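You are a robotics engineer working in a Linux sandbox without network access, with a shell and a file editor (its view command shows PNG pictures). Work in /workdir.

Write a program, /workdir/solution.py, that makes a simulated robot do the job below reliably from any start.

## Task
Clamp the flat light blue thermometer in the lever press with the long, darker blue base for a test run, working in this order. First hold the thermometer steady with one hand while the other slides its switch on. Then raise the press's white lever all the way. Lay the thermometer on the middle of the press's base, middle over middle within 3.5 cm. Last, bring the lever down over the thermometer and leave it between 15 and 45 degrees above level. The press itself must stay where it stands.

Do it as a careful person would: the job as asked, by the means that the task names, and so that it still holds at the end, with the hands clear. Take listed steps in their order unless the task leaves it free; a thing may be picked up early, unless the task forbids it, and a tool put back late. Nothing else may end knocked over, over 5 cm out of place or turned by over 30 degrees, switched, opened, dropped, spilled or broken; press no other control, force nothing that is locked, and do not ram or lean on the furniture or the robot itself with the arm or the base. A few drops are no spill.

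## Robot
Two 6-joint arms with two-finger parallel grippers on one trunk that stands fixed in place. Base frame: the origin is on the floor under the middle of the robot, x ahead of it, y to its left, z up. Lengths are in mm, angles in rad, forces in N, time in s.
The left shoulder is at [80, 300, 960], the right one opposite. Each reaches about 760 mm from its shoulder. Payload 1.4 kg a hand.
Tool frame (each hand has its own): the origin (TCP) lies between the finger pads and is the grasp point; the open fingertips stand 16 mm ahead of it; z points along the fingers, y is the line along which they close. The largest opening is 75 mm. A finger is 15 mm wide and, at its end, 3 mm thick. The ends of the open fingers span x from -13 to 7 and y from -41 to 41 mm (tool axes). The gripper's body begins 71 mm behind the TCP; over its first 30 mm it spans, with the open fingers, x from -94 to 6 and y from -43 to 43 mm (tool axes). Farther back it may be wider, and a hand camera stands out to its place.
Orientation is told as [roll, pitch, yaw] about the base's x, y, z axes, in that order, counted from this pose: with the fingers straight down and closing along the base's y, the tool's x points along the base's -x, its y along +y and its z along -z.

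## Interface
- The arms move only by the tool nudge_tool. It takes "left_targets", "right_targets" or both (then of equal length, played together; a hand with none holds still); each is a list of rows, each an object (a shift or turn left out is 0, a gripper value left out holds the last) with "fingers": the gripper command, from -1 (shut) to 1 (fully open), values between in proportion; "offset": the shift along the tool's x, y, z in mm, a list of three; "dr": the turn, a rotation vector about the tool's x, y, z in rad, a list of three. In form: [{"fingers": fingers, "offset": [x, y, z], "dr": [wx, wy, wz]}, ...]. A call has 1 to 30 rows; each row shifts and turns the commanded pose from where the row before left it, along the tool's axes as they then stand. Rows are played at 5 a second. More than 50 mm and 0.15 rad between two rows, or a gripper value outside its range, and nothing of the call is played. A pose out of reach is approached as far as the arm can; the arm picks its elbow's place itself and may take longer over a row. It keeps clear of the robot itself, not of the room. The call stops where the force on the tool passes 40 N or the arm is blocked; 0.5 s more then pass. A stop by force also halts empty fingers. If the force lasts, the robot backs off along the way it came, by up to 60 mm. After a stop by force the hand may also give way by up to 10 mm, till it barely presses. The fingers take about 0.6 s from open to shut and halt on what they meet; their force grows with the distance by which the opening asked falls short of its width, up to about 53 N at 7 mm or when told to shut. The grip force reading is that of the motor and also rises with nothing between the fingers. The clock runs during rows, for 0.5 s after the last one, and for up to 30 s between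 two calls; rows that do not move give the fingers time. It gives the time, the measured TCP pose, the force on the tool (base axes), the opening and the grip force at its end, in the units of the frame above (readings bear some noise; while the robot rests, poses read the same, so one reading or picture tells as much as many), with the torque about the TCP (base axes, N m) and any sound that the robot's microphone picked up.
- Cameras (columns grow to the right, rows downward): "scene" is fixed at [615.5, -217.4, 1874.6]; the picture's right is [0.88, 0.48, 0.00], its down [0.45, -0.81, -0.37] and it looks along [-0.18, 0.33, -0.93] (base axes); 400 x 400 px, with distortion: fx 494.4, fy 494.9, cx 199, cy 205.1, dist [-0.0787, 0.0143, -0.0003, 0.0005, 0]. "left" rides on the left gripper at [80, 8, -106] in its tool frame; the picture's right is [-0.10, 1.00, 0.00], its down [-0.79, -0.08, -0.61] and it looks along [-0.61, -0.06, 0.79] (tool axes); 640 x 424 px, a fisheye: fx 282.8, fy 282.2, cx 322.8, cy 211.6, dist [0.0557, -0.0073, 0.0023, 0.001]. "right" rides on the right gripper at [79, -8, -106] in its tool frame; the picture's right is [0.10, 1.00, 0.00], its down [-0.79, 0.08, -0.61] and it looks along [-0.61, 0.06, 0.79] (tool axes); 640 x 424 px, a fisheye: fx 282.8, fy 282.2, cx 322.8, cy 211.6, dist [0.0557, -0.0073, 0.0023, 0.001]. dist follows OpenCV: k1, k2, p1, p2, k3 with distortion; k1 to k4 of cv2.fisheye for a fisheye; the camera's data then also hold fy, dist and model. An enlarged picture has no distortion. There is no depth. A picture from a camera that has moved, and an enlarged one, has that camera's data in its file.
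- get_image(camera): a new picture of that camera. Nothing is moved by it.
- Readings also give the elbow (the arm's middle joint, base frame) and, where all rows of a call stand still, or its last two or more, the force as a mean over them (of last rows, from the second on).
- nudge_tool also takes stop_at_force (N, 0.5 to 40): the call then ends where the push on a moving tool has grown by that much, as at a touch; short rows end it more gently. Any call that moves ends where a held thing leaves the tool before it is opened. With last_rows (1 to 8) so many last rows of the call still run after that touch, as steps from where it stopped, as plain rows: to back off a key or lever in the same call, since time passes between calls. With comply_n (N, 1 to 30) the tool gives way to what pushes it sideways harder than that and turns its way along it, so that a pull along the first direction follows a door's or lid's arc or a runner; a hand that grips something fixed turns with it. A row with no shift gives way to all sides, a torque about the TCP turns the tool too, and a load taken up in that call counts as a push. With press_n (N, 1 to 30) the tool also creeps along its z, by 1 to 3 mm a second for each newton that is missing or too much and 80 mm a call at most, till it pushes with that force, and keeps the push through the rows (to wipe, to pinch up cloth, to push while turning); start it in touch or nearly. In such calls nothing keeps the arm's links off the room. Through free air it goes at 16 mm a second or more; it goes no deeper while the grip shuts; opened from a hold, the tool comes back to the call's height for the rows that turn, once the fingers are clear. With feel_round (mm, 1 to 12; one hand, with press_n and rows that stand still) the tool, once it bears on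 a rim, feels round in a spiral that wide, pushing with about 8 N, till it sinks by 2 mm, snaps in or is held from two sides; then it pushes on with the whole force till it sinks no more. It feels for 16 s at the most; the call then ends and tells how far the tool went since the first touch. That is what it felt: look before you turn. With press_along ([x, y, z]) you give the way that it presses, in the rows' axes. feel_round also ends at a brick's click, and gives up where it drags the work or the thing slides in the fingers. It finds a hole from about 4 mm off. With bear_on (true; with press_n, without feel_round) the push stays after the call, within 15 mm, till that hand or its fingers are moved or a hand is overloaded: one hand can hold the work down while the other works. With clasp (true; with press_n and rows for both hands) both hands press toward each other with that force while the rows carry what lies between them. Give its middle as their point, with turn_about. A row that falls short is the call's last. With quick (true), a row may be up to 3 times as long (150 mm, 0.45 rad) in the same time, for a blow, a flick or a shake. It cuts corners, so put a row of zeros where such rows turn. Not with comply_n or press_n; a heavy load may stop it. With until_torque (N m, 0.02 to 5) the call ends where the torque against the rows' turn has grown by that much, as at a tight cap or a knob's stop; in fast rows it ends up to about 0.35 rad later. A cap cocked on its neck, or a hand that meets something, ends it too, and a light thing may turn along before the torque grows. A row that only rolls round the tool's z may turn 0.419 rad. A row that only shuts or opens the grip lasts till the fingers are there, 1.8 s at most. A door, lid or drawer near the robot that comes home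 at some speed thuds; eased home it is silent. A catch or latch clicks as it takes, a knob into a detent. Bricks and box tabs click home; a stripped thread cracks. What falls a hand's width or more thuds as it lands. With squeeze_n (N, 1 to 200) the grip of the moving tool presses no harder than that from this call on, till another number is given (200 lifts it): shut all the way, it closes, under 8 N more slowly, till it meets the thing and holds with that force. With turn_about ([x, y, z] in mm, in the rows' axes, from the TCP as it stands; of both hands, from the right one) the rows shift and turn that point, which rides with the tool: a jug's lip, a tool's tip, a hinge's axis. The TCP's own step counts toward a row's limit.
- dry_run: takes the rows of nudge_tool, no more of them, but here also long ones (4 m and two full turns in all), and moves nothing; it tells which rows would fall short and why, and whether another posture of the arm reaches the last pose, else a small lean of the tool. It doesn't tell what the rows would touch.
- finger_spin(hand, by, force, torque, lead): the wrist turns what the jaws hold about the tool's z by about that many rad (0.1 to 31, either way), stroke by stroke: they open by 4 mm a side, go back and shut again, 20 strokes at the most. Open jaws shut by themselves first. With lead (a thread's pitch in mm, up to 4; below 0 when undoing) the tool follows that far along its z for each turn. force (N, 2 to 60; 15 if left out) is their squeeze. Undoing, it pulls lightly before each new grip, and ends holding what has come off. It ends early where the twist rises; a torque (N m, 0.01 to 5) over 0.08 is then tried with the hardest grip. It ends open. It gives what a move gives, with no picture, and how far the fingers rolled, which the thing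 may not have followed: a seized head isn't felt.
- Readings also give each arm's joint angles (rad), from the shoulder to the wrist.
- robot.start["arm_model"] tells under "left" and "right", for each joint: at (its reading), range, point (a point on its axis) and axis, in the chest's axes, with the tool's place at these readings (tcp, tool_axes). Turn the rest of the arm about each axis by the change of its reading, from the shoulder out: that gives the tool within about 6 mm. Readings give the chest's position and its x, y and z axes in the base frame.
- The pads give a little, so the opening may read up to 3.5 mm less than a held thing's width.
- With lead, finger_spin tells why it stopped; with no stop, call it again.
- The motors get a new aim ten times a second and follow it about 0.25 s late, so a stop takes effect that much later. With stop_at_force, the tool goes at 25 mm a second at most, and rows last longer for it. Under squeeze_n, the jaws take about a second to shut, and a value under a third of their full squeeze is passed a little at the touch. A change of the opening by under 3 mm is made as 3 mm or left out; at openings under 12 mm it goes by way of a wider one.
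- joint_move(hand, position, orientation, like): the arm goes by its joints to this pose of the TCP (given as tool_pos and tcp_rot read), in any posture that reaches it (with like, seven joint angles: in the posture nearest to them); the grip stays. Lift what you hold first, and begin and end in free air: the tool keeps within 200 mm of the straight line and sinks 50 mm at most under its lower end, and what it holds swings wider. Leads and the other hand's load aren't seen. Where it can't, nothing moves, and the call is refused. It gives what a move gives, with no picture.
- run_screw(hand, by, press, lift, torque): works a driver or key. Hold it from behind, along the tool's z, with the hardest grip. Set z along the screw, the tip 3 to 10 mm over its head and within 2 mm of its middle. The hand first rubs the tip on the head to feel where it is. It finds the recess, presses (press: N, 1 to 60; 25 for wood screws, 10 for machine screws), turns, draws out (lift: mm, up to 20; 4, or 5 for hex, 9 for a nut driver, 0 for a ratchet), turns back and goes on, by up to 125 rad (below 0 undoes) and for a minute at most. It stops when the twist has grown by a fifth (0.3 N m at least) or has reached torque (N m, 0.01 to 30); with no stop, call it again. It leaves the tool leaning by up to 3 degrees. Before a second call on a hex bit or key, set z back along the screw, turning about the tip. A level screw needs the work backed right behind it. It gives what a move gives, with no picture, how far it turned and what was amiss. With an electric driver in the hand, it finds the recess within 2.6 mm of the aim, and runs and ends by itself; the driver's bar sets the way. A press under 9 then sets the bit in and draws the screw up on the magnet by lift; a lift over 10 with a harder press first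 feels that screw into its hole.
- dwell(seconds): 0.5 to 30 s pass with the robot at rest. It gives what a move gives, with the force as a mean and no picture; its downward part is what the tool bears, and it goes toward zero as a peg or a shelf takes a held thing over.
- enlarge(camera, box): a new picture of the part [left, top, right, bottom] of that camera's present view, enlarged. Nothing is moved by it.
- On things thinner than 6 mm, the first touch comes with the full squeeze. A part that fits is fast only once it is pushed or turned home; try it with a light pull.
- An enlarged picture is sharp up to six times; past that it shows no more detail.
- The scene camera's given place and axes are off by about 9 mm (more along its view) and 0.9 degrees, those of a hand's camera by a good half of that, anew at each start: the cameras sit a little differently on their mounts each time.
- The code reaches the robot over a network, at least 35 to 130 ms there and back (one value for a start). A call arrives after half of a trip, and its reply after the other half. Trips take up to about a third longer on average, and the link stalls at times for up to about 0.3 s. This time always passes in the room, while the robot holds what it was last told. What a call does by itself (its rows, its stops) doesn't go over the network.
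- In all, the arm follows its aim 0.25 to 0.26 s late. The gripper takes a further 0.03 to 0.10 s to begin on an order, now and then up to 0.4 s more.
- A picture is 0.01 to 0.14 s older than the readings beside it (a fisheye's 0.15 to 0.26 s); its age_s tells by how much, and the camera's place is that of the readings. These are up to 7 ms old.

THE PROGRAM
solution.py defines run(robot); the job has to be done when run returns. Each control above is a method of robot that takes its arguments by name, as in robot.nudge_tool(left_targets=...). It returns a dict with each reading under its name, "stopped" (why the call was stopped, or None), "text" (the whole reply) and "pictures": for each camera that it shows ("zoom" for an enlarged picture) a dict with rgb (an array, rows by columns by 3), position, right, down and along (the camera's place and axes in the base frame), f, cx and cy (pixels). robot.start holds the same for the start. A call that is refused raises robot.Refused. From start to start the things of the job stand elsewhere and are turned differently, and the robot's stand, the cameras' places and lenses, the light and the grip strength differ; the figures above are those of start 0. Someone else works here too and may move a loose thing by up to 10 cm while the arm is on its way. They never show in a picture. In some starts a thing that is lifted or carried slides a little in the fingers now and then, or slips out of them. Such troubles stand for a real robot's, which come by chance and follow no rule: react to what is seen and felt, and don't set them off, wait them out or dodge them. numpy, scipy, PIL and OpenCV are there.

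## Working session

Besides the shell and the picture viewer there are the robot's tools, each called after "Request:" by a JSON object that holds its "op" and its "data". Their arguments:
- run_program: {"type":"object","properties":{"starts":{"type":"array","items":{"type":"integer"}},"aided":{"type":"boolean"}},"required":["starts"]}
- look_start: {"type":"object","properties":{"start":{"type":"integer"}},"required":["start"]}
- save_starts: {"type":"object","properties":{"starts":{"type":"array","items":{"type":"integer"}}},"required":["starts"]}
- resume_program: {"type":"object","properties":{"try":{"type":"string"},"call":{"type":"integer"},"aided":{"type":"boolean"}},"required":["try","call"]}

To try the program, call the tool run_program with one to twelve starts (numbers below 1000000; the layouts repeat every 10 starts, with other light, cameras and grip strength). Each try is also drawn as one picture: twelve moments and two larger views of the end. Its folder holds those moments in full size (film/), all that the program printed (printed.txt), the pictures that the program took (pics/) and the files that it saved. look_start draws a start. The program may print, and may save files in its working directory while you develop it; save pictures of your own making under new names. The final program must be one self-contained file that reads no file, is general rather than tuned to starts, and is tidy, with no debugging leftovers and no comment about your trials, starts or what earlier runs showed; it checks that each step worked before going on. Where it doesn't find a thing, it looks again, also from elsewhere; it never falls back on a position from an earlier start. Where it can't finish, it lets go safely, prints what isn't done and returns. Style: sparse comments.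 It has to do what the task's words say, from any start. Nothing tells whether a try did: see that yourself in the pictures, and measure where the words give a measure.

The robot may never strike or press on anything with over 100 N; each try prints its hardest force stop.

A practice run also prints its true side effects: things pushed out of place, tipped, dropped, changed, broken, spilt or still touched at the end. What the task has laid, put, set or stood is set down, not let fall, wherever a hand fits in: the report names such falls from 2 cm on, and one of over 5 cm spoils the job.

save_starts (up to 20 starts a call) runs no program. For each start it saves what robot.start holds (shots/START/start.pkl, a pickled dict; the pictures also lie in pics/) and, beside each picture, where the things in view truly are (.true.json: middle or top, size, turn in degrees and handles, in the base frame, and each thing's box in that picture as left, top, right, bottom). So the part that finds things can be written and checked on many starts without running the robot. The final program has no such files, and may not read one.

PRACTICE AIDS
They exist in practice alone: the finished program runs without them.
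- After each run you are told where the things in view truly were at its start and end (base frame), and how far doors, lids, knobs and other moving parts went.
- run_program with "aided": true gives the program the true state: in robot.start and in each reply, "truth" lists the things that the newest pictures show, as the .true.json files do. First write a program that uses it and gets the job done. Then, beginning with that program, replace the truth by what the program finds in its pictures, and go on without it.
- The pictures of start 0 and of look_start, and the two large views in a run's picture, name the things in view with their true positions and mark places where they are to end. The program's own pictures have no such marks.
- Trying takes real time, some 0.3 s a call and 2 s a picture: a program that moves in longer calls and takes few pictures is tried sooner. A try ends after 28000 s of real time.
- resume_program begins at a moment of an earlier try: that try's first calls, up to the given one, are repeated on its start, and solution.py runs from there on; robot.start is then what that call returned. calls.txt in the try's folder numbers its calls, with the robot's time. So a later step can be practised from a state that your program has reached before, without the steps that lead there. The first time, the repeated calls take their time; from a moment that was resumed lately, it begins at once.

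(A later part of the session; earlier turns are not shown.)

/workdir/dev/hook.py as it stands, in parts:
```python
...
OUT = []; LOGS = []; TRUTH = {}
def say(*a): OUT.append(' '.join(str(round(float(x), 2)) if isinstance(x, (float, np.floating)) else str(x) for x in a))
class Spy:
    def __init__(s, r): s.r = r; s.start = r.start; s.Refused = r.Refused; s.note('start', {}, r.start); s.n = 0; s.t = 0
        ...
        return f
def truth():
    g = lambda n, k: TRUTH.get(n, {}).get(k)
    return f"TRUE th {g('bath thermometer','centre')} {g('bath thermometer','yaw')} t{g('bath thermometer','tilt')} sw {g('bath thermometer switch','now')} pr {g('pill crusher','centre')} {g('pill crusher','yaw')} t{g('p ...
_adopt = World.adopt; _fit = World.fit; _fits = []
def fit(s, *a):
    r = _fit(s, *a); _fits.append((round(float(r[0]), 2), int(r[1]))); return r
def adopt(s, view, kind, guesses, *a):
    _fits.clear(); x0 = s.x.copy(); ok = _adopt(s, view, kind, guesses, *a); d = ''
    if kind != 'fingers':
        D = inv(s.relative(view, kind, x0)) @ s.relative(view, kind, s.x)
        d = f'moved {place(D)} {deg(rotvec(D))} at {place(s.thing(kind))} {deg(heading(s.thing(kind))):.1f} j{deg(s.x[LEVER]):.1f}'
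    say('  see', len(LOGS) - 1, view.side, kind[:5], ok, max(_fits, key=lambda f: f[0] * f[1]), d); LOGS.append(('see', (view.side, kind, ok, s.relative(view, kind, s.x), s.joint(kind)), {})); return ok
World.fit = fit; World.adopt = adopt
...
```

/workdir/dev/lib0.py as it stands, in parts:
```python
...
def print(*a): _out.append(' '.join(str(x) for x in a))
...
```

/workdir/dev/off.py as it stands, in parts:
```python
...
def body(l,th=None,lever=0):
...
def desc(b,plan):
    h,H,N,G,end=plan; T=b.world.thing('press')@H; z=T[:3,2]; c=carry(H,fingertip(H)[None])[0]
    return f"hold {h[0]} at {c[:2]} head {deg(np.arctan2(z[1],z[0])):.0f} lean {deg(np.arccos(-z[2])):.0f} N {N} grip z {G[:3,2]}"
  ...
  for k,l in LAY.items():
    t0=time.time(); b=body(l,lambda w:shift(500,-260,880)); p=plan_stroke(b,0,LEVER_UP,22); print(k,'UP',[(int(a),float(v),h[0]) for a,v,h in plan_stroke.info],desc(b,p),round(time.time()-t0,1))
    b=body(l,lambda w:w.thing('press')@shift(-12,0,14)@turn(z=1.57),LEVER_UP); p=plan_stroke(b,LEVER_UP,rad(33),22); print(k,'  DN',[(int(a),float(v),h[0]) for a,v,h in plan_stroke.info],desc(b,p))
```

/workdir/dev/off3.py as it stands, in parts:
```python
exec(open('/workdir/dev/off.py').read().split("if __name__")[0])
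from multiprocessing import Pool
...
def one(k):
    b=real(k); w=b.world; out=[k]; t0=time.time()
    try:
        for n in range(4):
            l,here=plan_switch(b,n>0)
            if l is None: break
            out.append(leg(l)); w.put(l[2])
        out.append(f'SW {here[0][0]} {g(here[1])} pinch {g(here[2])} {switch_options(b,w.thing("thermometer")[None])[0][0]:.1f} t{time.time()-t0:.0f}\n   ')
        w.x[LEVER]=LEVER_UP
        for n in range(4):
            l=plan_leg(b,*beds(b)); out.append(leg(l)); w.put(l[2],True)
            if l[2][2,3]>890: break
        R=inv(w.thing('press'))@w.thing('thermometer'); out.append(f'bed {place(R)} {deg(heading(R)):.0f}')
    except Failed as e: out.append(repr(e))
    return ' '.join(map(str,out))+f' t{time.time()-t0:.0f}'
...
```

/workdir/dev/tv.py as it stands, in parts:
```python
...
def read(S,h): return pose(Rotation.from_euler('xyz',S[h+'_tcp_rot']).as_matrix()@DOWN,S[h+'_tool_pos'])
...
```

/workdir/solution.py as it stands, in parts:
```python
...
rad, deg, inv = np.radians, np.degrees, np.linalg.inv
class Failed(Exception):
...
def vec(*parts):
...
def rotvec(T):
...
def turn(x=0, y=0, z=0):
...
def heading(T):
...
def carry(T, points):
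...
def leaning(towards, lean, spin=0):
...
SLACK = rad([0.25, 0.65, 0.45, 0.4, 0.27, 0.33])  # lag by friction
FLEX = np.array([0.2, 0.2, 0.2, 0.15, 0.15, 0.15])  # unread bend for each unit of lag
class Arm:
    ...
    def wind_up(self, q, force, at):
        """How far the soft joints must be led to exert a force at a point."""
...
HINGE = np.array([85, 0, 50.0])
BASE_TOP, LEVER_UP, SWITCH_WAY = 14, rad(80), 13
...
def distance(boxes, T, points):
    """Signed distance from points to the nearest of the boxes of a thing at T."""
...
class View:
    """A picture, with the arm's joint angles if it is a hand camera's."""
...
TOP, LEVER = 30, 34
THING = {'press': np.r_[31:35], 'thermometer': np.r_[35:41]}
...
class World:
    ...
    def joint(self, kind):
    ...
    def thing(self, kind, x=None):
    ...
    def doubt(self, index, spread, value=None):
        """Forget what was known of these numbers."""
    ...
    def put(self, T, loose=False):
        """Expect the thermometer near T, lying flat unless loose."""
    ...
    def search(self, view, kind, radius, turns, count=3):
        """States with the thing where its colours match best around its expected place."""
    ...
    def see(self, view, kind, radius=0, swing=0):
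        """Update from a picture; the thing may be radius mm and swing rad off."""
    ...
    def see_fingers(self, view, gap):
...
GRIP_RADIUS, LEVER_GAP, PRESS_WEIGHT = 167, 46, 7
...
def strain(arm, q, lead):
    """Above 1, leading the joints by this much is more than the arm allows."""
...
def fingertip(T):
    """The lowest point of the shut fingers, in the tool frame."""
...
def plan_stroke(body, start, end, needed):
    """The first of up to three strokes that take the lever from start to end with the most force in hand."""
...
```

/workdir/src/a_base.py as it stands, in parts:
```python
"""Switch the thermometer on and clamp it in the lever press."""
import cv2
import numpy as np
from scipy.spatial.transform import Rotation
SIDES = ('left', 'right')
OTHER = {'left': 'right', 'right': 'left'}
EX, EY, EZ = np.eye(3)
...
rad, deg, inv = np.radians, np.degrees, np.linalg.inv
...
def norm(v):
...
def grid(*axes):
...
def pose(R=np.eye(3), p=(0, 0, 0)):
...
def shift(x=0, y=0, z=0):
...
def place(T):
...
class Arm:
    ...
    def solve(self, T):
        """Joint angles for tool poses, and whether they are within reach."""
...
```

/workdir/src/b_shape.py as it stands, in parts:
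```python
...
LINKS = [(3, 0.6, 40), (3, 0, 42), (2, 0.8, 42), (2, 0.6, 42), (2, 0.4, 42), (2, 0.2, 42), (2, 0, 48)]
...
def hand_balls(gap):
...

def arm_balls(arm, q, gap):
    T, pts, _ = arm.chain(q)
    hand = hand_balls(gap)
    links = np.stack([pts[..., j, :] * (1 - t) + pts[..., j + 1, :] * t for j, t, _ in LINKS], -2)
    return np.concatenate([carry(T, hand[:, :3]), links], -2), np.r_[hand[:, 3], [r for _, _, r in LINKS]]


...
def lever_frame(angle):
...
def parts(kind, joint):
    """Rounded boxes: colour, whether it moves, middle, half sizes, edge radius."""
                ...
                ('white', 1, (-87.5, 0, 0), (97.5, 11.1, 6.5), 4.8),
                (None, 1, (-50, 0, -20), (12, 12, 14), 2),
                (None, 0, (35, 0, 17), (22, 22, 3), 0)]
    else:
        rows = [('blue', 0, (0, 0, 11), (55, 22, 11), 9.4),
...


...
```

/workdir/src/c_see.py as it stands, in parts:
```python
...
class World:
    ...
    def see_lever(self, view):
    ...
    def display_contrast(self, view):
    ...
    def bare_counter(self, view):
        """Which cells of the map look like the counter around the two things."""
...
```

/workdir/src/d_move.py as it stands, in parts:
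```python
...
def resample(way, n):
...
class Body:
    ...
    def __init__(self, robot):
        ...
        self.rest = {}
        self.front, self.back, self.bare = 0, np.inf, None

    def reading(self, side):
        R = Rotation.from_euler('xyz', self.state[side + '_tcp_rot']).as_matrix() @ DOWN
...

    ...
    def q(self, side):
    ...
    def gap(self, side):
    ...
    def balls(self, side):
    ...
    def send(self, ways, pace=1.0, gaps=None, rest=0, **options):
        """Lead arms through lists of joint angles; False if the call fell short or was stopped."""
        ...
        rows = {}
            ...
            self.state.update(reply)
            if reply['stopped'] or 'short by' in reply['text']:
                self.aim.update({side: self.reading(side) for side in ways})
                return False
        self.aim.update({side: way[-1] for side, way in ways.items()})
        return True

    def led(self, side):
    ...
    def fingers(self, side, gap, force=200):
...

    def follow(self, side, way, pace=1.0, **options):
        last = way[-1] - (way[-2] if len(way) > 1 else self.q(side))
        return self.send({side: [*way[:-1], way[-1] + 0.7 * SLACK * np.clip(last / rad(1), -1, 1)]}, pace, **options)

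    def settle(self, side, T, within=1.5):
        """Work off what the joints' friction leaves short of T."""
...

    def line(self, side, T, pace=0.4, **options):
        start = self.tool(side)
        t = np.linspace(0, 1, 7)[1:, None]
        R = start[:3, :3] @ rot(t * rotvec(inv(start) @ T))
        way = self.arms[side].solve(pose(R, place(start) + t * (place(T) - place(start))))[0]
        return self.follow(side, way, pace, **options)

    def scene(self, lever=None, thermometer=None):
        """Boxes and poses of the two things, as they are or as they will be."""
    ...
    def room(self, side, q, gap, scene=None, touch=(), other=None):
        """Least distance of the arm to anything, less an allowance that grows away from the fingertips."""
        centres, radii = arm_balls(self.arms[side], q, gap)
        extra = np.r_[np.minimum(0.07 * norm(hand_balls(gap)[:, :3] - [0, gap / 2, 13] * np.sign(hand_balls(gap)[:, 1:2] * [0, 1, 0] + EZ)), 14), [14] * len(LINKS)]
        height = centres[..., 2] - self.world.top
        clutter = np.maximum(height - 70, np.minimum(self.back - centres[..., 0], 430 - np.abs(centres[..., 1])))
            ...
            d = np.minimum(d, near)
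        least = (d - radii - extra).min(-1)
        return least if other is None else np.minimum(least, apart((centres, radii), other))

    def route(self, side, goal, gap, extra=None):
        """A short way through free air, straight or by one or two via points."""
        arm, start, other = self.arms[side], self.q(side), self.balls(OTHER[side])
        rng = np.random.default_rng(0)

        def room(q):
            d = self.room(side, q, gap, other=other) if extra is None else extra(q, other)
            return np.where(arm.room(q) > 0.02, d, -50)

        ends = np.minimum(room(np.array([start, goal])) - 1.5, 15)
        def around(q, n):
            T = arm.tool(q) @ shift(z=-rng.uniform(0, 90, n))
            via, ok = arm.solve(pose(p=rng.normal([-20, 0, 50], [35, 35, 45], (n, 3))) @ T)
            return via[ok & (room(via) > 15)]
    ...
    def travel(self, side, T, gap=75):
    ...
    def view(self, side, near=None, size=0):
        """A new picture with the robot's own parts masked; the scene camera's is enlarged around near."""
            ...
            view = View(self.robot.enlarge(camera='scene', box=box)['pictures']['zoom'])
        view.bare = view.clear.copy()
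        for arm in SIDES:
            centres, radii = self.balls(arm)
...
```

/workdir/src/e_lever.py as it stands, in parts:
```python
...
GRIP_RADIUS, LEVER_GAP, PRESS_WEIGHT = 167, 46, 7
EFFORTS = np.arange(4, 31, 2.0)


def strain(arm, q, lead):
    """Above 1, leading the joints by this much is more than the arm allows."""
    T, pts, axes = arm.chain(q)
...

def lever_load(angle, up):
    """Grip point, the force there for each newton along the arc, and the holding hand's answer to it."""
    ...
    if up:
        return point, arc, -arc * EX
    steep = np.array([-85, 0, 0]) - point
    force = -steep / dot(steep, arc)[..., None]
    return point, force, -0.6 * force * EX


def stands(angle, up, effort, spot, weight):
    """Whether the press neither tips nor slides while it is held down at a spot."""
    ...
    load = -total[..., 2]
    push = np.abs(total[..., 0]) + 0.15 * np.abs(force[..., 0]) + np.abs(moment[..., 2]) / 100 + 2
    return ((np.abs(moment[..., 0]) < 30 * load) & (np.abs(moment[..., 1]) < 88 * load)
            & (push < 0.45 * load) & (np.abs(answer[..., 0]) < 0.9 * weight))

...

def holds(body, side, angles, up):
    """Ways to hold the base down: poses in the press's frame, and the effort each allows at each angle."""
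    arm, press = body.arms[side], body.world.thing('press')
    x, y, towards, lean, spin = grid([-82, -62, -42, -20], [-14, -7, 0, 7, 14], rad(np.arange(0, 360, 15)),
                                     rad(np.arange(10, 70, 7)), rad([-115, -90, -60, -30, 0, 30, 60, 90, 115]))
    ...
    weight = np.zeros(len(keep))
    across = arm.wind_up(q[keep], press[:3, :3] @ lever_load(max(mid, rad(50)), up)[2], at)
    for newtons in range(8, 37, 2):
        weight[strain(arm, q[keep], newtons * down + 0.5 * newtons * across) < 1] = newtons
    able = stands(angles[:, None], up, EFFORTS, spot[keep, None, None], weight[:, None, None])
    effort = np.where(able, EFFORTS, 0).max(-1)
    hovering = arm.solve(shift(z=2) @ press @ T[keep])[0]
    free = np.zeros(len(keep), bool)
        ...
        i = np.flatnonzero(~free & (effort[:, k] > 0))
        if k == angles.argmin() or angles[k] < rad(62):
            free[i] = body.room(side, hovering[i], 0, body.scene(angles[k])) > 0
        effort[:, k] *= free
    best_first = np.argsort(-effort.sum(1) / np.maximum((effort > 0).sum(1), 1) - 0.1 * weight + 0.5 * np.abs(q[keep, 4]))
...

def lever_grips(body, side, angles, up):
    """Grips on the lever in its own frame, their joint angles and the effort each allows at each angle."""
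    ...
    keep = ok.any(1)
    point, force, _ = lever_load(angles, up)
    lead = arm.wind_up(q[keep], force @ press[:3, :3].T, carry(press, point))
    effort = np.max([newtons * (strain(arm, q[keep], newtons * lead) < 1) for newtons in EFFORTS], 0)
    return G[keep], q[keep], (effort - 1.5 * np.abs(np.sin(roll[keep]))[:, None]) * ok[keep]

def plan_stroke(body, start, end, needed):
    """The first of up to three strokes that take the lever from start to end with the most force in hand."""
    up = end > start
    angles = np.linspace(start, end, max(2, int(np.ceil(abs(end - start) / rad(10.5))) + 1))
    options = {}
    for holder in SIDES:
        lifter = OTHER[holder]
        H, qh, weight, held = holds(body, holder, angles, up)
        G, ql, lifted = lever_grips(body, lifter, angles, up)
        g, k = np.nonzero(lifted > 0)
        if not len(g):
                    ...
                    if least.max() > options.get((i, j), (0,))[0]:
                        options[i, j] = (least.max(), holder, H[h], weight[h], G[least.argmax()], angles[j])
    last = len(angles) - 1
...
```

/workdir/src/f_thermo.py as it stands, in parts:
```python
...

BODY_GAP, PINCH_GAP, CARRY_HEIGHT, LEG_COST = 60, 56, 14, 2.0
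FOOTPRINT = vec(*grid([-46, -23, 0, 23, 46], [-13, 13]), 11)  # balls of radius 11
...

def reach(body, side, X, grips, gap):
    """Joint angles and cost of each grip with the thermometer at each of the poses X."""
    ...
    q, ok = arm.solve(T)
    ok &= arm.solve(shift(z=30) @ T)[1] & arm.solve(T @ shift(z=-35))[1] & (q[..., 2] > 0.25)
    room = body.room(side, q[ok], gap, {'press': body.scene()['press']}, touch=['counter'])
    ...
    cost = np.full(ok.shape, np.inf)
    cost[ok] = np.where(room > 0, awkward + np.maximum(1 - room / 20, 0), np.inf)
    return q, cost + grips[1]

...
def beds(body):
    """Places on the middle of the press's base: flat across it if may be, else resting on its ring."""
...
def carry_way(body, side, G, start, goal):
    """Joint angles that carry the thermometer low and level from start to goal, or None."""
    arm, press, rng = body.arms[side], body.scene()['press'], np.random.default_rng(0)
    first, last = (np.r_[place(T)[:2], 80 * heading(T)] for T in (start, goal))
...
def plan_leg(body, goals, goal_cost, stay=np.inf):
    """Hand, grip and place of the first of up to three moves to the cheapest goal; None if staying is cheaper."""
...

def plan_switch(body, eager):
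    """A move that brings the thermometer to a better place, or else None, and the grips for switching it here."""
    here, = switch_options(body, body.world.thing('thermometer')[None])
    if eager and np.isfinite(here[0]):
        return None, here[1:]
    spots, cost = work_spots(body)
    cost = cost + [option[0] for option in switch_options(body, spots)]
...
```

```bash
cd /workdir; python - <<'E'
s=open('/workdir/src/d_move.py').read()
s=s.replace('''            if reply['stopped'] or 'short by' in reply['text']:
                self.aim.update({side: self.reading(side) for side in ways})
                return False
        self.aim.update({side: way[-1] for side, way in ways.items()})
        return True
''','''            for side in ways:
                self.aim[side] = resample(ways[side], n)[min(i + 30, n)]
            short = [line for line in reply['text'].splitlines() if 'short by' in line]
            halted = [side for side in SIDES if reply['stopped'] or any(side + ' hand' in line for line in short)]
            self.aim.update({side: self.reading(side) for side in halted})
            if halted:
                return False
        return True
''')
s=s.replace("        self.front, self.back, self.bare = 0, np.inf, None\n","""        self.front, self.back, self.bare = 0, np.inf, None
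        self.rng, self.setbacks = np.random.default_rng(0), 0
""")
s=s.replace('''    def reading(self, side):''','''    def whim(self, shape):
        """Noise for the planners' costs, so that what has failed is not planned the same way again."""
        return min(self.setbacks, 3) * self.rng.random(shape)

    def reading(self, side):''')
s=s.replace("        rng = np.random.default_rng(0)\n\n        def room(q):\n            d = self.room(side, q, gap, other=other) if extra is None else extra(q, other)\n            return np.where(arm.room(q) > 0.02, d, -50)\n",
"\n        def room(q):\n            return np.where(arm.room(q) > 0.02, self.room(side, q, gap, other=other), -50)\n")
s=s.replace("def route(self, side, goal, gap, extra=None):","def route(self, side, goal, gap):")
s=s.replace("shift(z=-rng.uniform(0, 90, n))","shift(z=-self.rng.uniform(0, 90, n))").replace("pose(p=rng.normal(","pose(p=self.rng.normal(")
s=s.replace('''        extra = np.r_[np.minimum(0.07 * norm(hand_balls(gap)[:, :3] - [0, gap / 2, 13] * np.sign(hand_balls(gap)[:, 1:2] * [0, 1, 0] + EZ)), 14), [14] * len(LINKS)]
''','')
s=s.replace("(d - radii - extra)","(d - radii - ALLOWANCE)")
s=s.replace('''        view.bare = view.clear.copy()
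''','')
open('/workdir/src/d_move.py','w').write(s)

s=open('/workdir/src/b_shape.py').read()
s=s.replace('''def arm_balls(''','''ALLOWANCE = np.r_[np.minimum(0.07 * norm(hand_balls(0)[:, :3] - [0, 0, 13]), 14), [14] * len(LINKS)]


def arm_balls(''')
open('/workdir/src/b_shape.py','w').write(s)

s=open('/workdir/src/f_thermo.py').read()
s=s.replace("return q, cost + grips[1]","return q, cost + grips[1] + 0.5 * body.whim(len(grips[1]))")
s=s.replace("def plan_switch(body, eager):","def plan_switch(body):").replace("    if eager and np.isfinite(here[0]):\n        return None, here[1:]\n","")
s=s.replace("arm, press, rng = body.arms[side], body.scene()['press'], np.random.default_rng(0)","arm, press, rng = body.arms[side], body.scene()['press'], body.rng")
s=s.replace("arm.solve(shift(z=30) @ T)[1] & arm.solve(T @ shift(z=-35))[1] &","arm.solve(shift(z=HOVER + 6) @ T)[1] &")
s=s.replace("BODY_GAP, PINCH_GAP, CARRY_HEIGHT, LEG_COST = 60, 56, 14, 2.0","BODY_GAP, PINCH_GAP, CARRY_HEIGHT, HOVER, LEG_COST = 60, 56, 14, 30, 2.0")
open('/workdir/src/f_thermo.py','w').write(s)

s=open('/workdir/src/e_lever.py').read()
s=s.replace("return point, arc, -arc * EX","return point, arc, -0.45 * arc * EX")
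s=s.replace("return point, force, -0.6 * force * EX","return point, force, -0.25 * force * EX")
s=s.replace('''    push = np.abs(total[..., 0]) + 0.15 * np.abs(force[..., 0]) + np.abs(moment[..., 2]) / 100 + 2
''','''    push = np.abs(total[..., 0]) + np.abs(moment[..., 2]) / 100
''')
s=s.replace("(push < 0.45 * load) & (np.abs(answer[..., 0]) < 0.9 * weight))","(push < 0.45 * load - 1) & (np.abs(answer[..., 0]) < 0.4 * weight))")
s=s.replace("grid([-82, -62, -42, -20], [-14","grid([-72, -58, -42, -24], [-14")
s=s.replace("for newtons in range(8, 37, 2):","for newtons in range(8, 33, 2):")
s=s.replace("newtons * down + 0.5 * newtons * across","newtons * down + 0.7 * newtons * across")
s=s.replace('''    return G[keep], q[keep], (effort - 1.5 * np.abs(np.sin(roll[keep]))[:, None]) * ok[keep]''','''    awkward = 1.5 * np.abs(np.sin(roll[keep])) + 2 * body.whim(keep.sum())
    return G[keep], q[keep], (effort - awkward[:, None] - 8 * np.maximum(np.abs(q[keep, :, 4]) - 1, 0)) * ok[keep]''')
open('/workdir/src/e_lever.py','w').write(s)
E
sed -i 's/plan_switch(b,n>0)/plan_switch(b)/' dev/off3.py
time python dev/off.py
```

```text
0 UP [(20, 22.3, 'l'), (50, 20.4, 'l'), (80, 20.4, 'l')] hold l at [-24.   7.] head -82 lean 52 N 28.0 grip z [-0.3  0.8 -0.5] 7.6
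0   DN [(61, 14.4, 'r'), (33, 18.2, 'r')] hold r at [-58. -14.] head -7 lean 66 N 24.0 grip z [0.3 0.8 0.5]
1 UP [(30, 15.2, 'r'), (80, 16.0, 'l')] hold r at [-42.  -7.] head 41 lean 52 N 14.0 grip z [ 0.7  0.2 -0.7] 4.8
1   DN [(33, 15.6, 'r')] hold r at [-72.   0.] head 11 lean 66 N 12.0 grip z [ 0.   1.  -0.3]
2 UP [(20, 20.5, 'l'), (80, 22.4, 'l')] hold l at [-24. -14.] head -76 lean 52 N 32.0 grip z [-0.3 -0.7 -0.7] 6.3
2   DN [(33, 26.1, 'r')] hold r at [-58.  14.] head 74 lean 38 N 22.0 grip z [-0.3  0.2 -0.9]
3 UP [(60, 23.3, 'r'), (80, 26.2, 'l')] hold r at [-58.  -7.] head 88 lean 38 N 28.0 grip z [ 0.3 -0.9 -0.2] 8.5
3   DN [(33, 15.5, 'r')] hold r at [-72.   0.] head 88 lean 52 N 30.0 grip z [ 0.3 -1.  -0. ]
4 UP [(20, 25.8, 'l'), (80, 26.2, 'l')] hold l at [-24.  -7.] head 18 lean 66 N 32.0 grip z [-0.5  0.2 -0.8] 7.6
4   DN [(52, 25.4, 'l'), (33, 26.8, 'r')] hold l at [-58. -14.] head -27 lean 10 N 32.0 grip z [ 0.   0.3 -1. ]
5 UP [(10, 18.4, 'l'), (80, 19.6, 'r')] hold l at [-24.  14.] head -16 lean 52 N 20.0 grip z [ 0.5 -0.6 -0.6] 5.3
5   DN [(61, 26.5, 'r'), (33, 26.6, 'r')] hold r at [-72.  14.] head 59 lean 38 N 24.0 grip z [ 0.  0. -1.]
6 UP [(20, 26.1, 'l'), (60, 26.2, 'r'), (80, 25.7, 'r')] hold l at [-42.  14.] head -91 lean 38 N 30.0 grip z [ 0.7  0.5 -0.5] 8.0
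6   DN [(33, 15.8, 'r')] hold r at [-72.  -7.] head 74 lean 52 N 32.0 grip z [ 0.3 -0.9 -0.2]
7 UP [(30, 26.3, 'l'), (80, 24.8, 'r')] hold l at [-42.   0.] head -83 lean 66 N 32.0 grip z [ 0.5  0.8 -0.4] 8.8
7   DN [(52, 22.4, 'r'), (33, 26.5, 'r')] hold r at [-72. -14.] head 37 lean 24 N 32.0 grip z [ 0.5 -0.8 -0.2]
8 UP [(80, 18.6, 'r')] hold r at [-42.   0.] head 80 lean 66 N 22.0 grip z [-0.3 -0.9 -0.2] 5.5
8   DN [(33, 14.5, 'r')] hold r at [-72.  14.] head 80 lean 52 N 26.0 grip z [ 0.  -1.  -0.3]
9 UP [(80, 24.0, 'r')] hold r at [-72.  -7.] head 87 lean 66 N 28.0 grip z [ 0.3 -0.7 -0.7] 8.8
9   DN [(33, 25.0, 'r')] hold r at [-72.  -7.] head 87 lean 52 N 32.0 grip z [ 0.3 -0.7 -0.7]
real	1m49.418s
user	1m46.221s
sys	0m2.490s
```

```bash
cd /workdir; python - <<'E'
s=open('/workdir/src/b_shape.py').read()
s=s.replace('''                (None, 1, (-50, 0, -20), (12, 12, 14), 2),
                (None, 0, (35, 0, 17), (22, 22, 3), 0)]
''','''                (None, 1, (-50, 0, -20), (12, 12, 14), 2)]
        rows += [(None, 0, (35 + 20 * x, 20 * y, 17), (18 - 14.5 * abs(x), 18 - 14.5 * abs(y), 3), 0)
                 for x, y in ((1, 0), (-1, 0), (0, 1), (0, -1))]
''')
open('/workdir/src/b_shape.py','w').write(s)

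s=open('/workdir/src/e_lever.py').read()
s=s.replace('''EFFORTS = np.arange(4, 31, 2.0)
''','''EFFORTS = np.arange(4, 31, 2.0)
# inward: force toward the hinge for each newton along the arc; share: the holding hand's part of the level force
Style = namedtuple('Style', 'sign inward share spots')
STYLES = [Style(1, 0, 0.45, [-72, -58, -42, -24]), Style(-1, 0.6, 0.3, [-72, -58]), Style(-1, 0.15, 0.45, [31, 38])]
''')
a=s.index('def lever_load'); b=s.index('def stands')
s=s[:a]+'''def lever_load(angle, style):
    """Grip point, the force there for each newton along the arc, and the holding hand's answer to it."""
    L = lever_frame(angle)
    force = style.sign * L[..., :3, 2] + style.inward * L[..., :3, 0]
    return place(L @ shift(-GRIP_RADIUS)), force, -style.share * force * EX


'''+s[b:]
s=s.replace("def stands(angle, up,","def stands(angle, style,").replace("lever_load(angle, up)","lever_load(angle, style)")
s=s.replace("def holds(body, side, angles, up)","def holds(body, side, angles, style)").replace("grid([-72, -58, -42, -24], [-14","grid(style.spots, [-14")
s=s.replace("rad(50)), up)","rad(50)), style)").replace("stands(angles[:, None], up,","stands(angles[:, None], style,")
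s=s.replace("def lever_grips(body, side, angles, up)","def lever_grips(body, side, angles, style)").replace("lever_load(angles, up)","lever_load(angles, style)")
s=s.replace("        if k == angles.argmin() or angles[k] < rad(62):\n            free[i] = body.room(side, hovering[i], 0, body.scene(angles[k])) > 0\n","        free[i] = body.room(side, hovering[i], 0, body.scene(angles[k])) > 0\n")
s=s.replace("    up = end > start\n","")
s=s.replace('''    for holder in SIDES:
        lifter = OTHER[holder]
        H, qh, weight, held = holds(body, holder, angles, up)
        G, ql, lifted = lever_grips(body, lifter, angles, up)
''','''    for holder, style in [(side, style) for side in SIDES for style in STYLES if style.sign * (end - start) > 0]:
        lifter = OTHER[holder]
        H, qh, weight, held = holds(body, holder, angles, style)
        G, ql, lifted = lever_grips(body, lifter, angles, style)
''')
s=s.replace("(least.max(), holder, H[h], weight[h], G[least.argmax()], angles[j])","(least.max(), holder, H[h], weight[h], G[least.argmax()], style, angles[j])")
s=s.replace("    effort = np.where(able, EFFORTS, 0).max(-1)\n","    effort = np.where(able, EFFORTS, 0).max(-1)\n")
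open('/workdir/src/e_lever.py','w').write(s)
s=open('/workdir/src/a_base.py').read()
s=s.replace("import cv2\n","from collections import namedtuple\n\nimport cv2\n")
open('/workdir/src/a_base.py','w').write(s)
s=open('/workdir/dev/off.py').read()
s=s.replace("h,H,N,G,end=plan","h,H,N,G,style,end=plan").replace("shift(-12,0,14)","shift(-15,0,14)").replace("t0=time.time(); b=body(l,lambda w:shift(500,-260,880)); p=","t0=time.time(); b=body(l,lambda w:shift(500,-260,880))\n    if len(sys.argv)<2: p=")
open('/workdir/dev/off.py','w').write(s)
E
time python dev/off.py dn
```

```text
0   DN [(71, 24.6, 'l'), (52, 26.3, 'r'), (33, 26.4, 'r')] hold l at [38.  7.] head -52 lean 38 N 30.0 grip z [-0.5  0.9 -0. ]
1   DN [(61, 20.6, 'l'), (33, 26.0, 'r')] hold l at [31.  0.] head 26 lean 52 N 20.0 grip z [-0.3  0.7 -0.7]
2   DN [(71, 25.8, 'l'), (33, 26.6, 'r')] hold l at [38. -7.] head -91 lean 52 N 32.0 grip z [ 0.  -0.7 -0.7]
3   DN [(61, 26.3, 'l'), (33, 26.4, 'r')] hold l at [31.  7.] head -62 lean 38 N 26.0 grip z [0.  0.9 0.5]
4   DN [(33, 26.3, 'l')] hold l at [31.  0.] head 18 lean 59 N 30.0 grip z [ 0.   0.5 -0.9]
5   DN [(33, 19.6, 'r')] hold r at [-58.  14.] head 74 lean 66 N 22.0 grip z [ 0.3 -0.9  0.2]
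6   DN [(71, 24.8, 'r'), (33, 24.8, 'r')] hold r at [31. -7.] head 74 lean 52 N 26.0 grip z [ 0.  -0.9  0.5]
7   DN [(61, 26.4, 'l'), (33, 26.6, 'r')] hold l at [31.  7.] head -53 lean 38 N 28.0 grip z [0.  0.9 0.5]
8   DN [(61, 18.6, 'r'), (33, 22.6, 'r')] hold r at [-58.   7.] head 35 lean 24 N 24.0 grip z [-0.3 -0.9 -0.2]
9   DN [(52, 26.2, 'r'), (33, 26.7, 'l')] hold r at [38. -7.] head 72 lean 45 N 24.0 grip z [ 0.5 -0.8 -0.4]
real	0m52.918s
user	0m52.084s
sys	0m0.792s
```

```bash
cd /workdir; python - <<'E'
s=open('/workdir/src/d_move.py').read()
s=s.replace('''        way = self.arms[side].solve(pose(R, place(start) + t * (place(T) - place(start))))[0]
        return self.follow(side, way, pace, **options)
''','''        points = place(start) + t * (place(T) - place(start))
        way = arm.solve(pose(R, points))[0]
        way = way[np.logical_and.accumulate((norm(place(arm.tool(way)) - points) < 3) & (arm.room(way) > 0))]
        return len(way) > 0 and self.follow(side, way, pace) and len(way) == len(points)
''')
s=s.replace('''    def line(self, side, T, pace=0.4, **options):
        start = self.tool(side)
''','''    def line(self, side, T, pace=0.4):
        arm, start = self.arms[side], self.tool(side)
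''')
s=s.replace("def follow(self, side, way, pace=1.0, **options):","def follow(self, side, way, pace):").replace("-1, 1)]}, pace, **options)","-1, 1)]}, pace)")
open('/workdir/src/d_move.py','w').write(s)
E
cat > src/g_job.py <<'E'


# ---------------------------------------------------------------- the job

class Job(Body):
    SIZE = {'press': 150, 'thermometer': 75}

    def __init__(self, robot):
        super().__init__(robot)
        self.effort = self.last_view = self.home = None
        self.slid = False

    # Finding things

    def middle(self, kind):
        return place(self.world.thing(kind) @ shift(z=11 if kind == 'thermometer' else 25 + 40 * self.world.joint(kind)))

    def loosen(self, kind):
        """Allow for a thing having been moved since it was last seen."""
        w, T = self.world, self.world.thing(kind)
        if kind == 'press':
            w.doubt(THING[kind][:3], [30, 30, 0.3])
        else:
            w.put(T, T[2, 3] > w.top + 4 or distance(*self.scene()['press'], carry(T, FOOTPRINT)).min() < 14)

    def look(self, side, kind, radius=None, swing=rad(20)):
        w, loose = self.world, kind == 'thermometer' or radius is not None
        if loose:
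            self.loosen(kind)
        view = self.view(side, self.middle(kind), self.SIZE[kind])
        needed = 0.66 if side == 'scene' else 0.55 if loose else 0.45
        seen = w.see(view, kind, radius or (130 if loose else 15), swing if loose else rad(4), needed)
        if seen and kind == 'thermometer':
            self.last_view = view
        return seen and (kind == 'thermometer' or not loose or w.see_lever(view))

    def inspect(self, side, kind, radius=None, swing=rad(20)):
        """Look at a thing with a hand's camera, from up to three places."""
        towards, lean, spin = grid(rad(np.arange(0, 360, 20)), rad([30, 45, 60]), rad([-90, -45, 0, 45, 90]))
        T = pose(p=self.middle(kind)) @ leaning(towards, lean, spin) @ shift(z=-130)
        q, ok = self.arms[side].solve(T)
        ok &= (self.room(side, q, 75, other=self.balls(OTHER[side])) > 25) & (q[:, 2] > 0.4)
        cost = norm(q - self.q(side)) - 0.01 * (T @ shift(80, 0, -106))[:, 2, 3]
        seen = False
        for _ in range(3):
            if ok.any() and not seen:
                i = np.where(ok, cost, np.inf).argmin()
                self.travel(side, T[i])
                seen = self.look(side, kind, radius, swing)
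                ok &= norm(q - q[i]) > 0.9
        self.park(side)
        return seen

    def places(self, kind):
        """Where to look for a thing: its last place, then the likeliest ones in whole scene pictures."""
        w = self.world
        last = w.x[THING[kind]].copy()
        if last.any():
            yield last
        for fresh in (True, False):
            w.x[THING[kind]] = [550, 0, 0, last[3]] if kind == 'press' else [550, 0, 0, 0, 0, 0]
            view = self.view('scene') if fresh else View(self.robot.start['pictures']['scene'])
            yield from [guess[THING[kind]] for guess in w.search(view, kind, 400, rad(np.arange(0, 360, 4)))]

    def locate(self, kind):
        """Find a thing from above or, failing that, with the hands' cameras."""
        w, tried = self.world, []
        for side in SIDES:
            self.park(side)
        for guess in self.places(kind):
            tried.append(guess)
            w.x[THING[kind]] = guess
            if self.look('scene', kind, 30, np.pi if kind == 'thermometer' else rad(20)):
                return
        for guess in tried[:3]:
            w.x[THING[kind]] = guess
            for side in SIDES[::1 if guess[1] > 0 else -1]:
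                if self.inspect(side, kind, 170, np.pi):
                    return
        w.x[THING[kind]] = tried[0]
        raise Failed(f'the {kind} was not found')

    def survey(self):
        w, pictures = self.world, self.robot.start['pictures']
        for side in SIDES:
            w.see_fingers(View(pictures[side], side, self.arms[side], self.reading(side)), self.gap(side))
            raised = shift(10, 0, 150) @ pose(p=place(self.tool(side))) @ leaning(0, rad(25))
            self.rest[side] = self.arms[side].solve(raised)[0]
        self.send({side: [self.arms[side].solve(shift(z=70) @ self.tool(side))[0], self.rest[side]] for side in SIDES})
        for kind in THING:
            self.locate(kind)
        self.bare = w.bare_counter(self.view('scene'))
        for side in SIDES:
            self.inspect(side, 'press', 35, rad(8))
        self.locate('thermometer')
        corners = np.vstack([carry(w.thing('press'), vec(*grid([-100, 100], [-40, 40]), 0)),
                             carry(w.thing('thermometer'), vec(*grid([-55, 55], [-22, 22]), 0))])
        self.front, self.back = corners[:, 0].min(), corners[:, 0].max() + 15
        say('SURVEY', truth())

    def park(self, side):
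        if norm(self.q(side) - self.rest[side]) > 0.15:
            self.travel(side, self.arms[side].tool(self.rest[side]), self.gap(side))

    def let_go(self, side, gap=None, back=0, up=0):
        """Ease off, open and withdraw."""
        if np.abs(self.led(side) - self.q(side)).max() > rad(2):
            self.send({side: [self.q(side)]}, 0.6)
        if gap:
            self.fingers(side, gap)
        self.line(side, shift(z=up) @ self.tool(side) @ shift(z=-back))

    # The thermometer

    def straddle(self, side, G, gap):
        """Bring the open fingers around the thermometer, looking for it at each stage of the way."""
        w, arm = self.world, self.arms[side]

        def target():
            if np.isinf(reach(self, side, w.thing('thermometer')[None], (G[None], np.zeros(1)), gap, -3)[1]):
                raise Failed('the thermometer no longer lies as planned')
            return w.thing('thermometer') @ G

        def in_place(T, within):
            seen = self.look(side, 'thermometer')
            miss = inv(T) @ w.thing('thermometer') @ G
            return seen, norm(place(miss)) < within and norm(rotvec(miss)) < rad(within)

        far = shift(z=HOVER) @ target() @ shift(z=-45)
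        q, ok = arm.solve(far)
        known = ok and self.room(side, q, gap, other=self.balls(OTHER[side])) > 5
        if known:
            self.travel(side, far, gap)
            known = self.look(side, 'thermometer')
        for _ in range(4):
            T = target()
            self.travel(side, shift(z=HOVER) @ T, gap)
            seen, still = in_place(T, 9)
            if not (seen or known):
                break
            if still:
                T = target()
                self.line(side, shift(z=HOVER / 2) @ T)
                self.line(side, T)
                self.settle(side, T)
                if in_place(T, 5)[1]:
                    say('  straddle', side, place(inv(w.thing('thermometer')) @ self.tool(side)) - place(G), rel(self, side, G))
                    return
                self.let_go(side, up=HOVER)
            known = False
        raise Failed('the thermometer was not where the fingers went')

    def grasp(self, side, G):
        self.park(OTHER[side])
        self.straddle(side, G, BODY_GAP)
        self.fingers(side, 0, 30)
        say('  grasp', self.gap(side), truth())
        if not 38 < self.gap(side) < 47:
            raise Failed('the grip missed the thermometer')

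    def move_thermometer(self, side, G, goal):
        w = self.world
        say('LEG', side, show(G), place(goal), deg(heading(goal)))
        goal = inv(w.thing('press')) @ goal
        try:
            self.grasp(side, G)
            start, floor = w.thing('thermometer'), self.tool(side)
            way = carry_way(self, side, G, start, w.thing('press') @ goal)
            if way is None:
                raise Failed('no free way for the thermometer')
            if not self.follow(side, way, 0.5):
                self.line(side, shift(z=floor[2, 3] - self.tool(side)[2, 3]) @ self.tool(side))
                raise Failed('the hand was held up with the thermometer')
            w.put(self.tool(side) @ inv(G), True)
            if self.gap(side) > 36 and self.look(side, 'thermometer', 30):
                T, tool = w.thing('thermometer'), self.tool(side)
                G = pose((turn(z=-heading(T)) @ tool)[:3, :3], place(inv(T) @ tool))
            say('  hover', self.gap(side), show(G), truth())
            if self.gap(side) < 36:
                raise Failed('the thermometer slipped out of the fingers')
            if goal[2, 3] > 5:
                self.look(side, 'press')
            T = w.thing('press') @ goal @ G
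            self.settle(side, shift(z=9) @ T)
            self.line(side, shift(z=-2) @ T, 0.15)
            w.put(w.thing('press') @ goal, True)
        finally:
            self.let_go(side, BODY_GAP, up=HOVER)
        if not self.look(side, 'thermometer'):
            self.locate('thermometer')
        say('  down', place(inv(w.thing('press') @ goal) @ w.thing('thermometer')), truth())

    def slide_switch(self, holder, H, P):
        """One hand holds the far end; the other pinches the switch toward the body's side."""
        w, side = self.world, OTHER[holder]
        say('SWITCH', holder, show(H), show(P))
        try:
            self.grasp(holder, H)
            try:
                self.straddle(side, P, PINCH_GAP)
                self.fingers(side, 0, 3)
                say('  touch', self.gap(side), truth())
                along = pose(p=-0.4 * SWITCH_WAY * w.thing('thermometer')[:3, 1]) @ self.tool(side)
                for force in (24, 36, 50):
                    self.send({side: [self.arms[side].solve(along)[0]]}, gaps={side: 0}, rest=9, squeeze_n=force)
                    say('  pinch', force, self.gap(side), truth(self, side))
                    if self.gap(side) < 29.5:
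                        break
                self.slid = self.gap(side) < 33
            finally:
                self.let_go(side, PINCH_GAP, up=HOVER)
            self.park(side)
        finally:
            self.let_go(holder, BODY_GAP, up=HOVER)
        self.locate('thermometer')
        say('  display', w.display_contrast(self.last_view), truth())

    def is_on(self):
        if self.slid and self.world.display_contrast(self.last_view) > 0.25:
            self.world.switch = SWITCH_WAY
        return self.world.switch > 0

    def switch_on(self):
        leg, grips = plan_switch(self)
        if leg:
            self.move_thermometer(*leg)
        else:
            self.slide_switch(*grips)

    def is_laid(self):
        T = inv(self.world.thing('press')) @ self.world.thing('thermometer')
        return norm(place(T @ shift(z=11))[:2]) < 30 and abs(T[2, 3] - BASE_TOP - 2) < 9 and T[2, 2] > np.cos(rad(14))

    def lay(self):
        self.move_thermometer(*plan_leg(self, *beds(self)))

    # The lever

    def approach(self, side, local, gap):
        """Bring the hand to a pose on the press, looking as it comes nearer."""
        w, arm, seen = self.world, self.arms[side], False
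        for back in (65, 30):
            T = w.thing('press') @ local @ shift(z=-back)
            q, ok = arm.solve(T)
            if back == 30 or ok and self.room(side, q, gap, other=self.balls(OTHER[side])) > 0:
                self.travel(side, T, gap)
                seen |= self.look(side, 'press')
        say('  approach', side, seen)
        T = w.thing('press') @ local
        if not (self.line(side, T) and self.settle(side, T)):
            raise Failed(f'the {side} hand did not get to the press')

    def push(self, side, q, force, at):
        return q + (1 + FLEX) * self.arms[side].wind_up(q, force, at)

    def tip(self, side):
        T = self.tool(side)
        return carry(T, fingertip(T)[None])[0]

    def hold_down(self, side, H, weight):
        """Rest the shut fingers on the base and bear on it."""
        self.approach(side, shift(z=3) @ H, 0)
        self.line(side, shift(z=-8) @ self.tool(side), 0.2)
        touch = self.tip(side)
        bears = self.send({side: [self.push(side, self.q(side), -weight * EZ, touch)]}, 0.6)
        say('  hold', carry(inv(self.world.thing('press')), np.array([touch, self.tip(side)])).ravel(), self.state[side + '_ft_force'])
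        if not bears or self.tip(side)[2] < self.world.top + 6 or norm(self.tip(side) - touch) > 14:
            raise Failed('the holding hand found no footing on the base')

    def lead_lever(self, holder, weight, style, end):
        """Take the gripped lever round in small steps, with the force it needs and the holding hand's answer."""
        w, lifter, sign = self.world, OTHER[holder], style.sign
        press, angle = w.thing('press'), w.joint('press')
        axes, arm = press[:3, :3], self.arms[lifter]
        G = inv(press @ lever_frame(angle)) @ self.tool(lifter)
        held, spot = self.q(holder), self.tip(holder)
        effort, lead, stuck, drift = max((self.effort or 0) - 5, 2), rad(1.5), 0, np.zeros(3)
        for _ in range(80):
            ahead = angle + sign * lead
            point, force, answer = lever_load(ahead, style)
            q, now = arm.solve(press @ lever_frame(np.array([ahead, angle])) @ G)[0]
            per_newton = self.push(lifter, q, axes @ force, carry(press, point[None])[0]) - q
            most = max(e for e in np.arange(0, 29, 0.5) if e == 0 or strain(arm, now, q - now + e * per_newton) < 1.05)
            effort = min(effort, most)
            pull = q + effort * per_newton + SLACK * np.clip((q - now) / rad(0.5), -1, 1)
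            brace = answer * effort - weight * EZ - np.clip(0.7 * drift, -3, 3) * [1, 1, 0]
            if not self.send({holder: [self.push(holder, held, axes @ brace, spot)], lifter: [pull]}, 0.2):
                raise Failed('the arms were stopped at the lever')
            drift = (self.tip(holder) - spot) @ axes
            slide = drift * [sign * drift[0] > 0, 1, 0]
            p = carry(inv(press), place(self.tool(lifter))[None])[0] - slide - HINGE
            was, angle = angle, np.arctan2(p[2], -p[0]) - np.arctan2(G[2, 3], -G[0, 3])
            w.x[LEVER] = angle
            astray = carry(inv(lever_frame(angle)), (p + HINGE)[None])[0] - place(G)
            step(self, lifter, effort, most, angle, astray, drift, press, G)
            if norm(drift[:2]) > 12 or abs(drift[2]) > 7 or norm(astray) > 12 or self.gap(lifter) < 8:
                raise Failed('the press or the grip gave way')
            gain = deg(sign * (angle - was))
            stuck = stuck + 1 if gain < 0.5 else 0
            if gain > 1.5 or stuck and effort > (self.effort or 12) and angle < rad(73):
                self.effort = effort
            if end < LEVER_UP - 0.01 and sign * (end - angle) < rad(1.5):
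                return
            if sign > 0 and (angle > LEVER_UP + rad(2) or angle > LEVER_UP - rad(4) and stuck > 1):
                return
            if stuck > 3 and effort >= most:
                raise Failed('the lever did not give')
            effort = max(effort + (2 if stuck else np.clip(deg(lead) - gain - 0.5, -2, 1.5)), 0)
            lead = rad(np.clip(min(gain + 1.2, deg(sign * (end - angle))), 1.5, 4))

    def stroke(self, goal):
        w = self.world
        for side in SIDES:
            self.park(side)
        needed = 22 if self.effort is None else self.effort + 5
        holder, H, weight, G, style, end = plan_stroke(self, w.joint('press'), goal, needed)
        lifter = OTHER[holder]
        say('STROKE', deg(w.joint('press')), [(int(a), float(v), h[0]) for a, v, h in plan_stroke.info], 'N', weight, 'gz', G[:3, 2], 'hz', H[:3, 2])
        try:
            self.hold_down(holder, H, weight)
            try:
                self.approach(lifter, lever_frame(w.joint('press')) @ G, LEVER_GAP)
                self.fingers(lifter, 0, 45)
                if not 9 < self.gap(lifter) < 27:
                    raise Failed('the grip missed the lever')
                self.lead_lever(holder, weight, style, end)
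            finally:
                steps()
                self.let_go(lifter, LEVER_GAP, back=35)
            self.park(lifter)
        finally:
            self.let_go(holder, back=35, up=8)
        self.locate('press')
        say('  END', deg(w.joint('press')), truth())

    def is_raised(self):
        return self.world.joint('press') > LEVER_UP - rad(2.5)

    def is_lowered(self):
        return rad(21) < self.world.joint('press') < rad(40)

    # The whole

    def until(self, done, attempt, tries):
        trouble = 'it made no headway'
        for _ in range(tries):
            if done():
                return
            try:
                attempt()
            except (Failed, self.robot.Refused) as failure:
                trouble = failure
                say('FAILED', failure, truth())
                self.setbacks += 1
                for kind in THING:
                    self.locate(kind)
        if not done():
            raise Failed(trouble)
        self.setbacks = 0


def run(robot):
    job = Job(robot)
    steps = [('switching the thermometer on', job.is_on, job.switch_on),
             ('raising the lever', job.is_raised, lambda: job.stroke(LEVER_UP)),
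             ('laying the thermometer on the base', job.is_laid, job.lay),
             ('lowering the lever', job.is_lowered, lambda: job.stroke(rad(32)))]
    try:
        job.survey()
        while steps:
            job.until(*steps[0][1:], 9)
            steps.pop(0)
        job.locate('thermometer')
        if not job.is_laid():
            print('Not done: the thermometer has left the middle of the base.')
    except (Failed, robot.Refused) as failure:
        print(f"Not done: {', '.join(name for name, _, _ in steps)} ({failure}).")
    say('FINAL', truth())
E
python - <<'E'
s=open('/workdir/src/f_thermo.py').read()
s=s.replace("def reach(body, side, X, grips, gap):","def reach(body, side, X, grips, gap, margin=0):").replace("np.where(room > 0, awkward","np.where(room > margin, awkward")
open('/workdir/src/f_thermo.py','w').write(s)
s=open('/workdir/src/g_job.py').read()
s=s.replace("                steps()\n","                say(flush())\n").replace("            step(self,","            say(step(self,").replace("astray, drift, press, G)\n","astray, drift, press, G))\n")
open('/workdir/src/g_job.py','w').write(s)
s=open('/workdir/dev/hook.py').read()
s=s.replace("def say(*a): OUT.append(","def say(*a):\n    if a[0] is not None: OUT.append(")
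a=s.index('def truth'); b=s.index('_adopt =')
s=s[:a]+'''def truth(job=None, side=None):
    g = lambda n, k: TRUTH.get(n, {}).get(k)
    if not TRUTH: return ''
    t, p = 'bath thermometer', 'pill crusher'; I = lambda v: v if v is None else ' '.join(str(int(x)) for x in np.atleast_1d(v))
    return f"|T th {I(g(t,'centre'))} y{I(g(t,'yaw'))} t{g(t,'tilt')} sw{g(t+' switch','now')} pr {I(g(p,'centre'))} y{I(g(p,'yaw'))} t{g(p,'tilt')} L{g(p+' lever','now')}"
def show(G): return f'({G[0,3]:.0f},{G[1,3]:.0f},{G[2,3]:.0f} p{deg(np.arctan2(-G[0,2],-G[2,2])):.0f} r{deg(np.arcsin(G[1,2])):.0f}{"+" if G[0,0]>0 else "-"})'
def rel(job, side, G): return ''
STEPS = []
def step(job, lifter, effort, most, angle, astray, drift, press, G):
    R = deg(rotvec(inv(lever_frame(angle)) @ inv(press) @ job.tool(lifter) @ inv(G)))
    STEPS.append([effort, most, deg(angle), astray[0], astray[1], *drift, *R, norm(np.array(job.state[lifter + '_ft_force'])), norm(np.array(job.state[OTHER[lifter] + '_ft_force']))])
    LOGS.append(('see', ('step', STEPS[-1]), {}))
def flush():
    if not STEPS: return None
    S = np.array(STEPS); STEPS.clear(); big = S[np.abs(S).argmax(0), np.arange(S.shape[1])]
    k = np.unique(np.linspace(0, len(S) - 1, 9).astype(int))
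    return f"  n{len(S)} " + ' '.join(f'{a:.0f}:{e:.0f}' for e, a in S[k][:, [0, 2]]) + f' most {S[:,1].min():.0f} astray {big[3:5]} drift {big[5:8]} rot {big[8:11]} ft {big[11:]}'
'''+s[b:]
s=s.replace("def adopt(s, view, kind, guesses, *a):\n    _fits.clear(); x0 = s.x.copy(); ok = _adopt(s, view, kind, guesses, *a)","def adopt(s, view, kind, guesses, *a):\n    _fits.clear(); x0 = s.x.copy(); ok = _adopt(s, view, kind, guesses, *a)")
s=s.replace("say('  see', len(LOGS) - 1,","say('  see', sum(e[0] != 'see' for e in LOGS) - 1,")
open('/workdir/dev/hook.py','w').write(s)
E
cat > dev/mk.sh <<'E'
cd /workdir; cat src/[a-g]_*.py dev/hook.py > solution.py; python -m py_compile solution.py
E
sh dev/mk.sh; python -m pyflakes solution.py 2>&1 | head; cat dev/fake.py | head -30
```

```text
python3.13: No module named pyflakes
import sys,pickle,runpy,os,numpy as np
os.chdir('/tmp')
class R:
    start=pickle.load(open('/workdir/shots/3/start.pkl','rb'))
    def __getattr__(s,k): return lambda **kw: {}
runpy.run_path('/workdir/solution.py')['run'](R()); print('ok')
```

Request:
{"op": "run_program", "data": {"starts": [6], "aided": true}}

```text
start 6: the program ran to its end; ended at 348 s after 224 calls; force stops 0; side effects: none; picture: runs/016_start6/film.png
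truly, at the start (base frame, mm): bath thermometer middle [535.0, -257.0, 891.0], turned -90.0 degrees; bath thermometer switch middle [500.0, -251.0, 907.0], slid to 0.0 (shut 0.0, open 13.0); pill crusher lever middle [546.0, 5.0, 926.0], turned to -0.0 degrees (shut 0.0, open 80.0); pill crusher middle [541.0, 2.0, 910.0], turned 29.0 degrees; brush cup middle [548.0, -580.0, 928.0], turned 0.0 degrees; press-on nail holder middle [678.0, 230.0, 894.0], turned -90.0 degrees; heated hair brush switch middle [698.0, -321.0, 916.0], slid to -0.0 (shut 0.0, open 13.0); heat mat middle [698.0, -230.0, 881.0], turned -90.0 degrees; nail lamp start button middle [693.0, 365.0, 968.0], slid to -0.0 (shut 0.0, open 3.0); heated hair brush middle [698.0, -230.0, 901.0], turned -90.0 degrees; left vanity bench cupboard door middle [437.0, 330.0, 495.0], turned to 0.0 degrees (shut 0.0, open 94.0); comb middle [683.0, -500.0, 883.0], turned -90.0 degrees; press-on nail holder middle [733.0, 230.0, 894.0], turned -90.0 degrees; nail lamp middle [723.0, 410.0, 922.0], turned -90.0 degrees; powder brush middle [520.0, -700.0, 888.0], turned 0.0 degrees; right vanity bench cupboard door middle [437.0, -130.0, 495.0], turned to 0.0 degrees (shut 0.0, open 94.0)
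truly, at the end (base frame, mm): bath thermometer middle [526.0, -10.0, 905.0], turned -176.0 degrees; bath thermometer switch middle [517.0, 24.0, 921.0], slid to 13.0 (shut 0.0, open 13.0); pill crusher lever middle [556.0, 4.0, 968.0], turned to 31.8 degrees (shut 0.0, open 80.0); pill crusher middle [542.0, -2.0, 910.0], turned 24.0 degrees; brush cup middle [548.0, -580.0, 928.0], turned 0.0 degrees; nail lamp start button middle [693.0, 365.0, 968.0], slid to -0.0 (shut 0.0, open 3.0); press-on nail holder middle [678.0, 230.0, 894.0], turned -90.0 degrees; heated hair brush switch middle [698.0, -321.0, 916.0], slid to -0.0 (shut 0.0, open 13.0); heated hair brush middle [698.0, -230.0, 901.0], turned -90.0 degrees; heat mat middle [698.0, -230.0, 881.0], turned -90.0 degrees
truly, parts that move: bath thermometer switch slides from 0 (shut) to 13 (open) mm: 0 at the start, 0 to 13 on the way, 13 at the end; pill crusher lever turns from 0 (shut) to 80 (open) degrees: -0 at the start, -0 to 80 on the way, 31.8 at the end; heated hair brush switch slides from 0 (shut) to 13 (open) mm: -0 at the start, -0 to -0 on the way, -0 at the end; nail lamp start button slides from 0 (shut) to 3 (open) mm: -0 at the start, -0 to -0 on the way, -0 at the end; left vanity bench cupboard door turns from 0 (shut) to 94 (open) degrees: 0 at the start, 0 to 0 on the way, 0 at the end; right vanity bench cupboard door turns from 0 (shut) to 94 (open) degrees: 0 at the start, 0 to 0 on the way, 0 at the end; powder compact lid turns from 0 (shut) to 125 (open) degrees: -0 at the start, -0 to -0 on the way, -0 at the end; make-up mirror switch slides from 0 (shut) to 13 (open) mm: 0 at the start, 0 to 0 on the way, 0 at the end
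```

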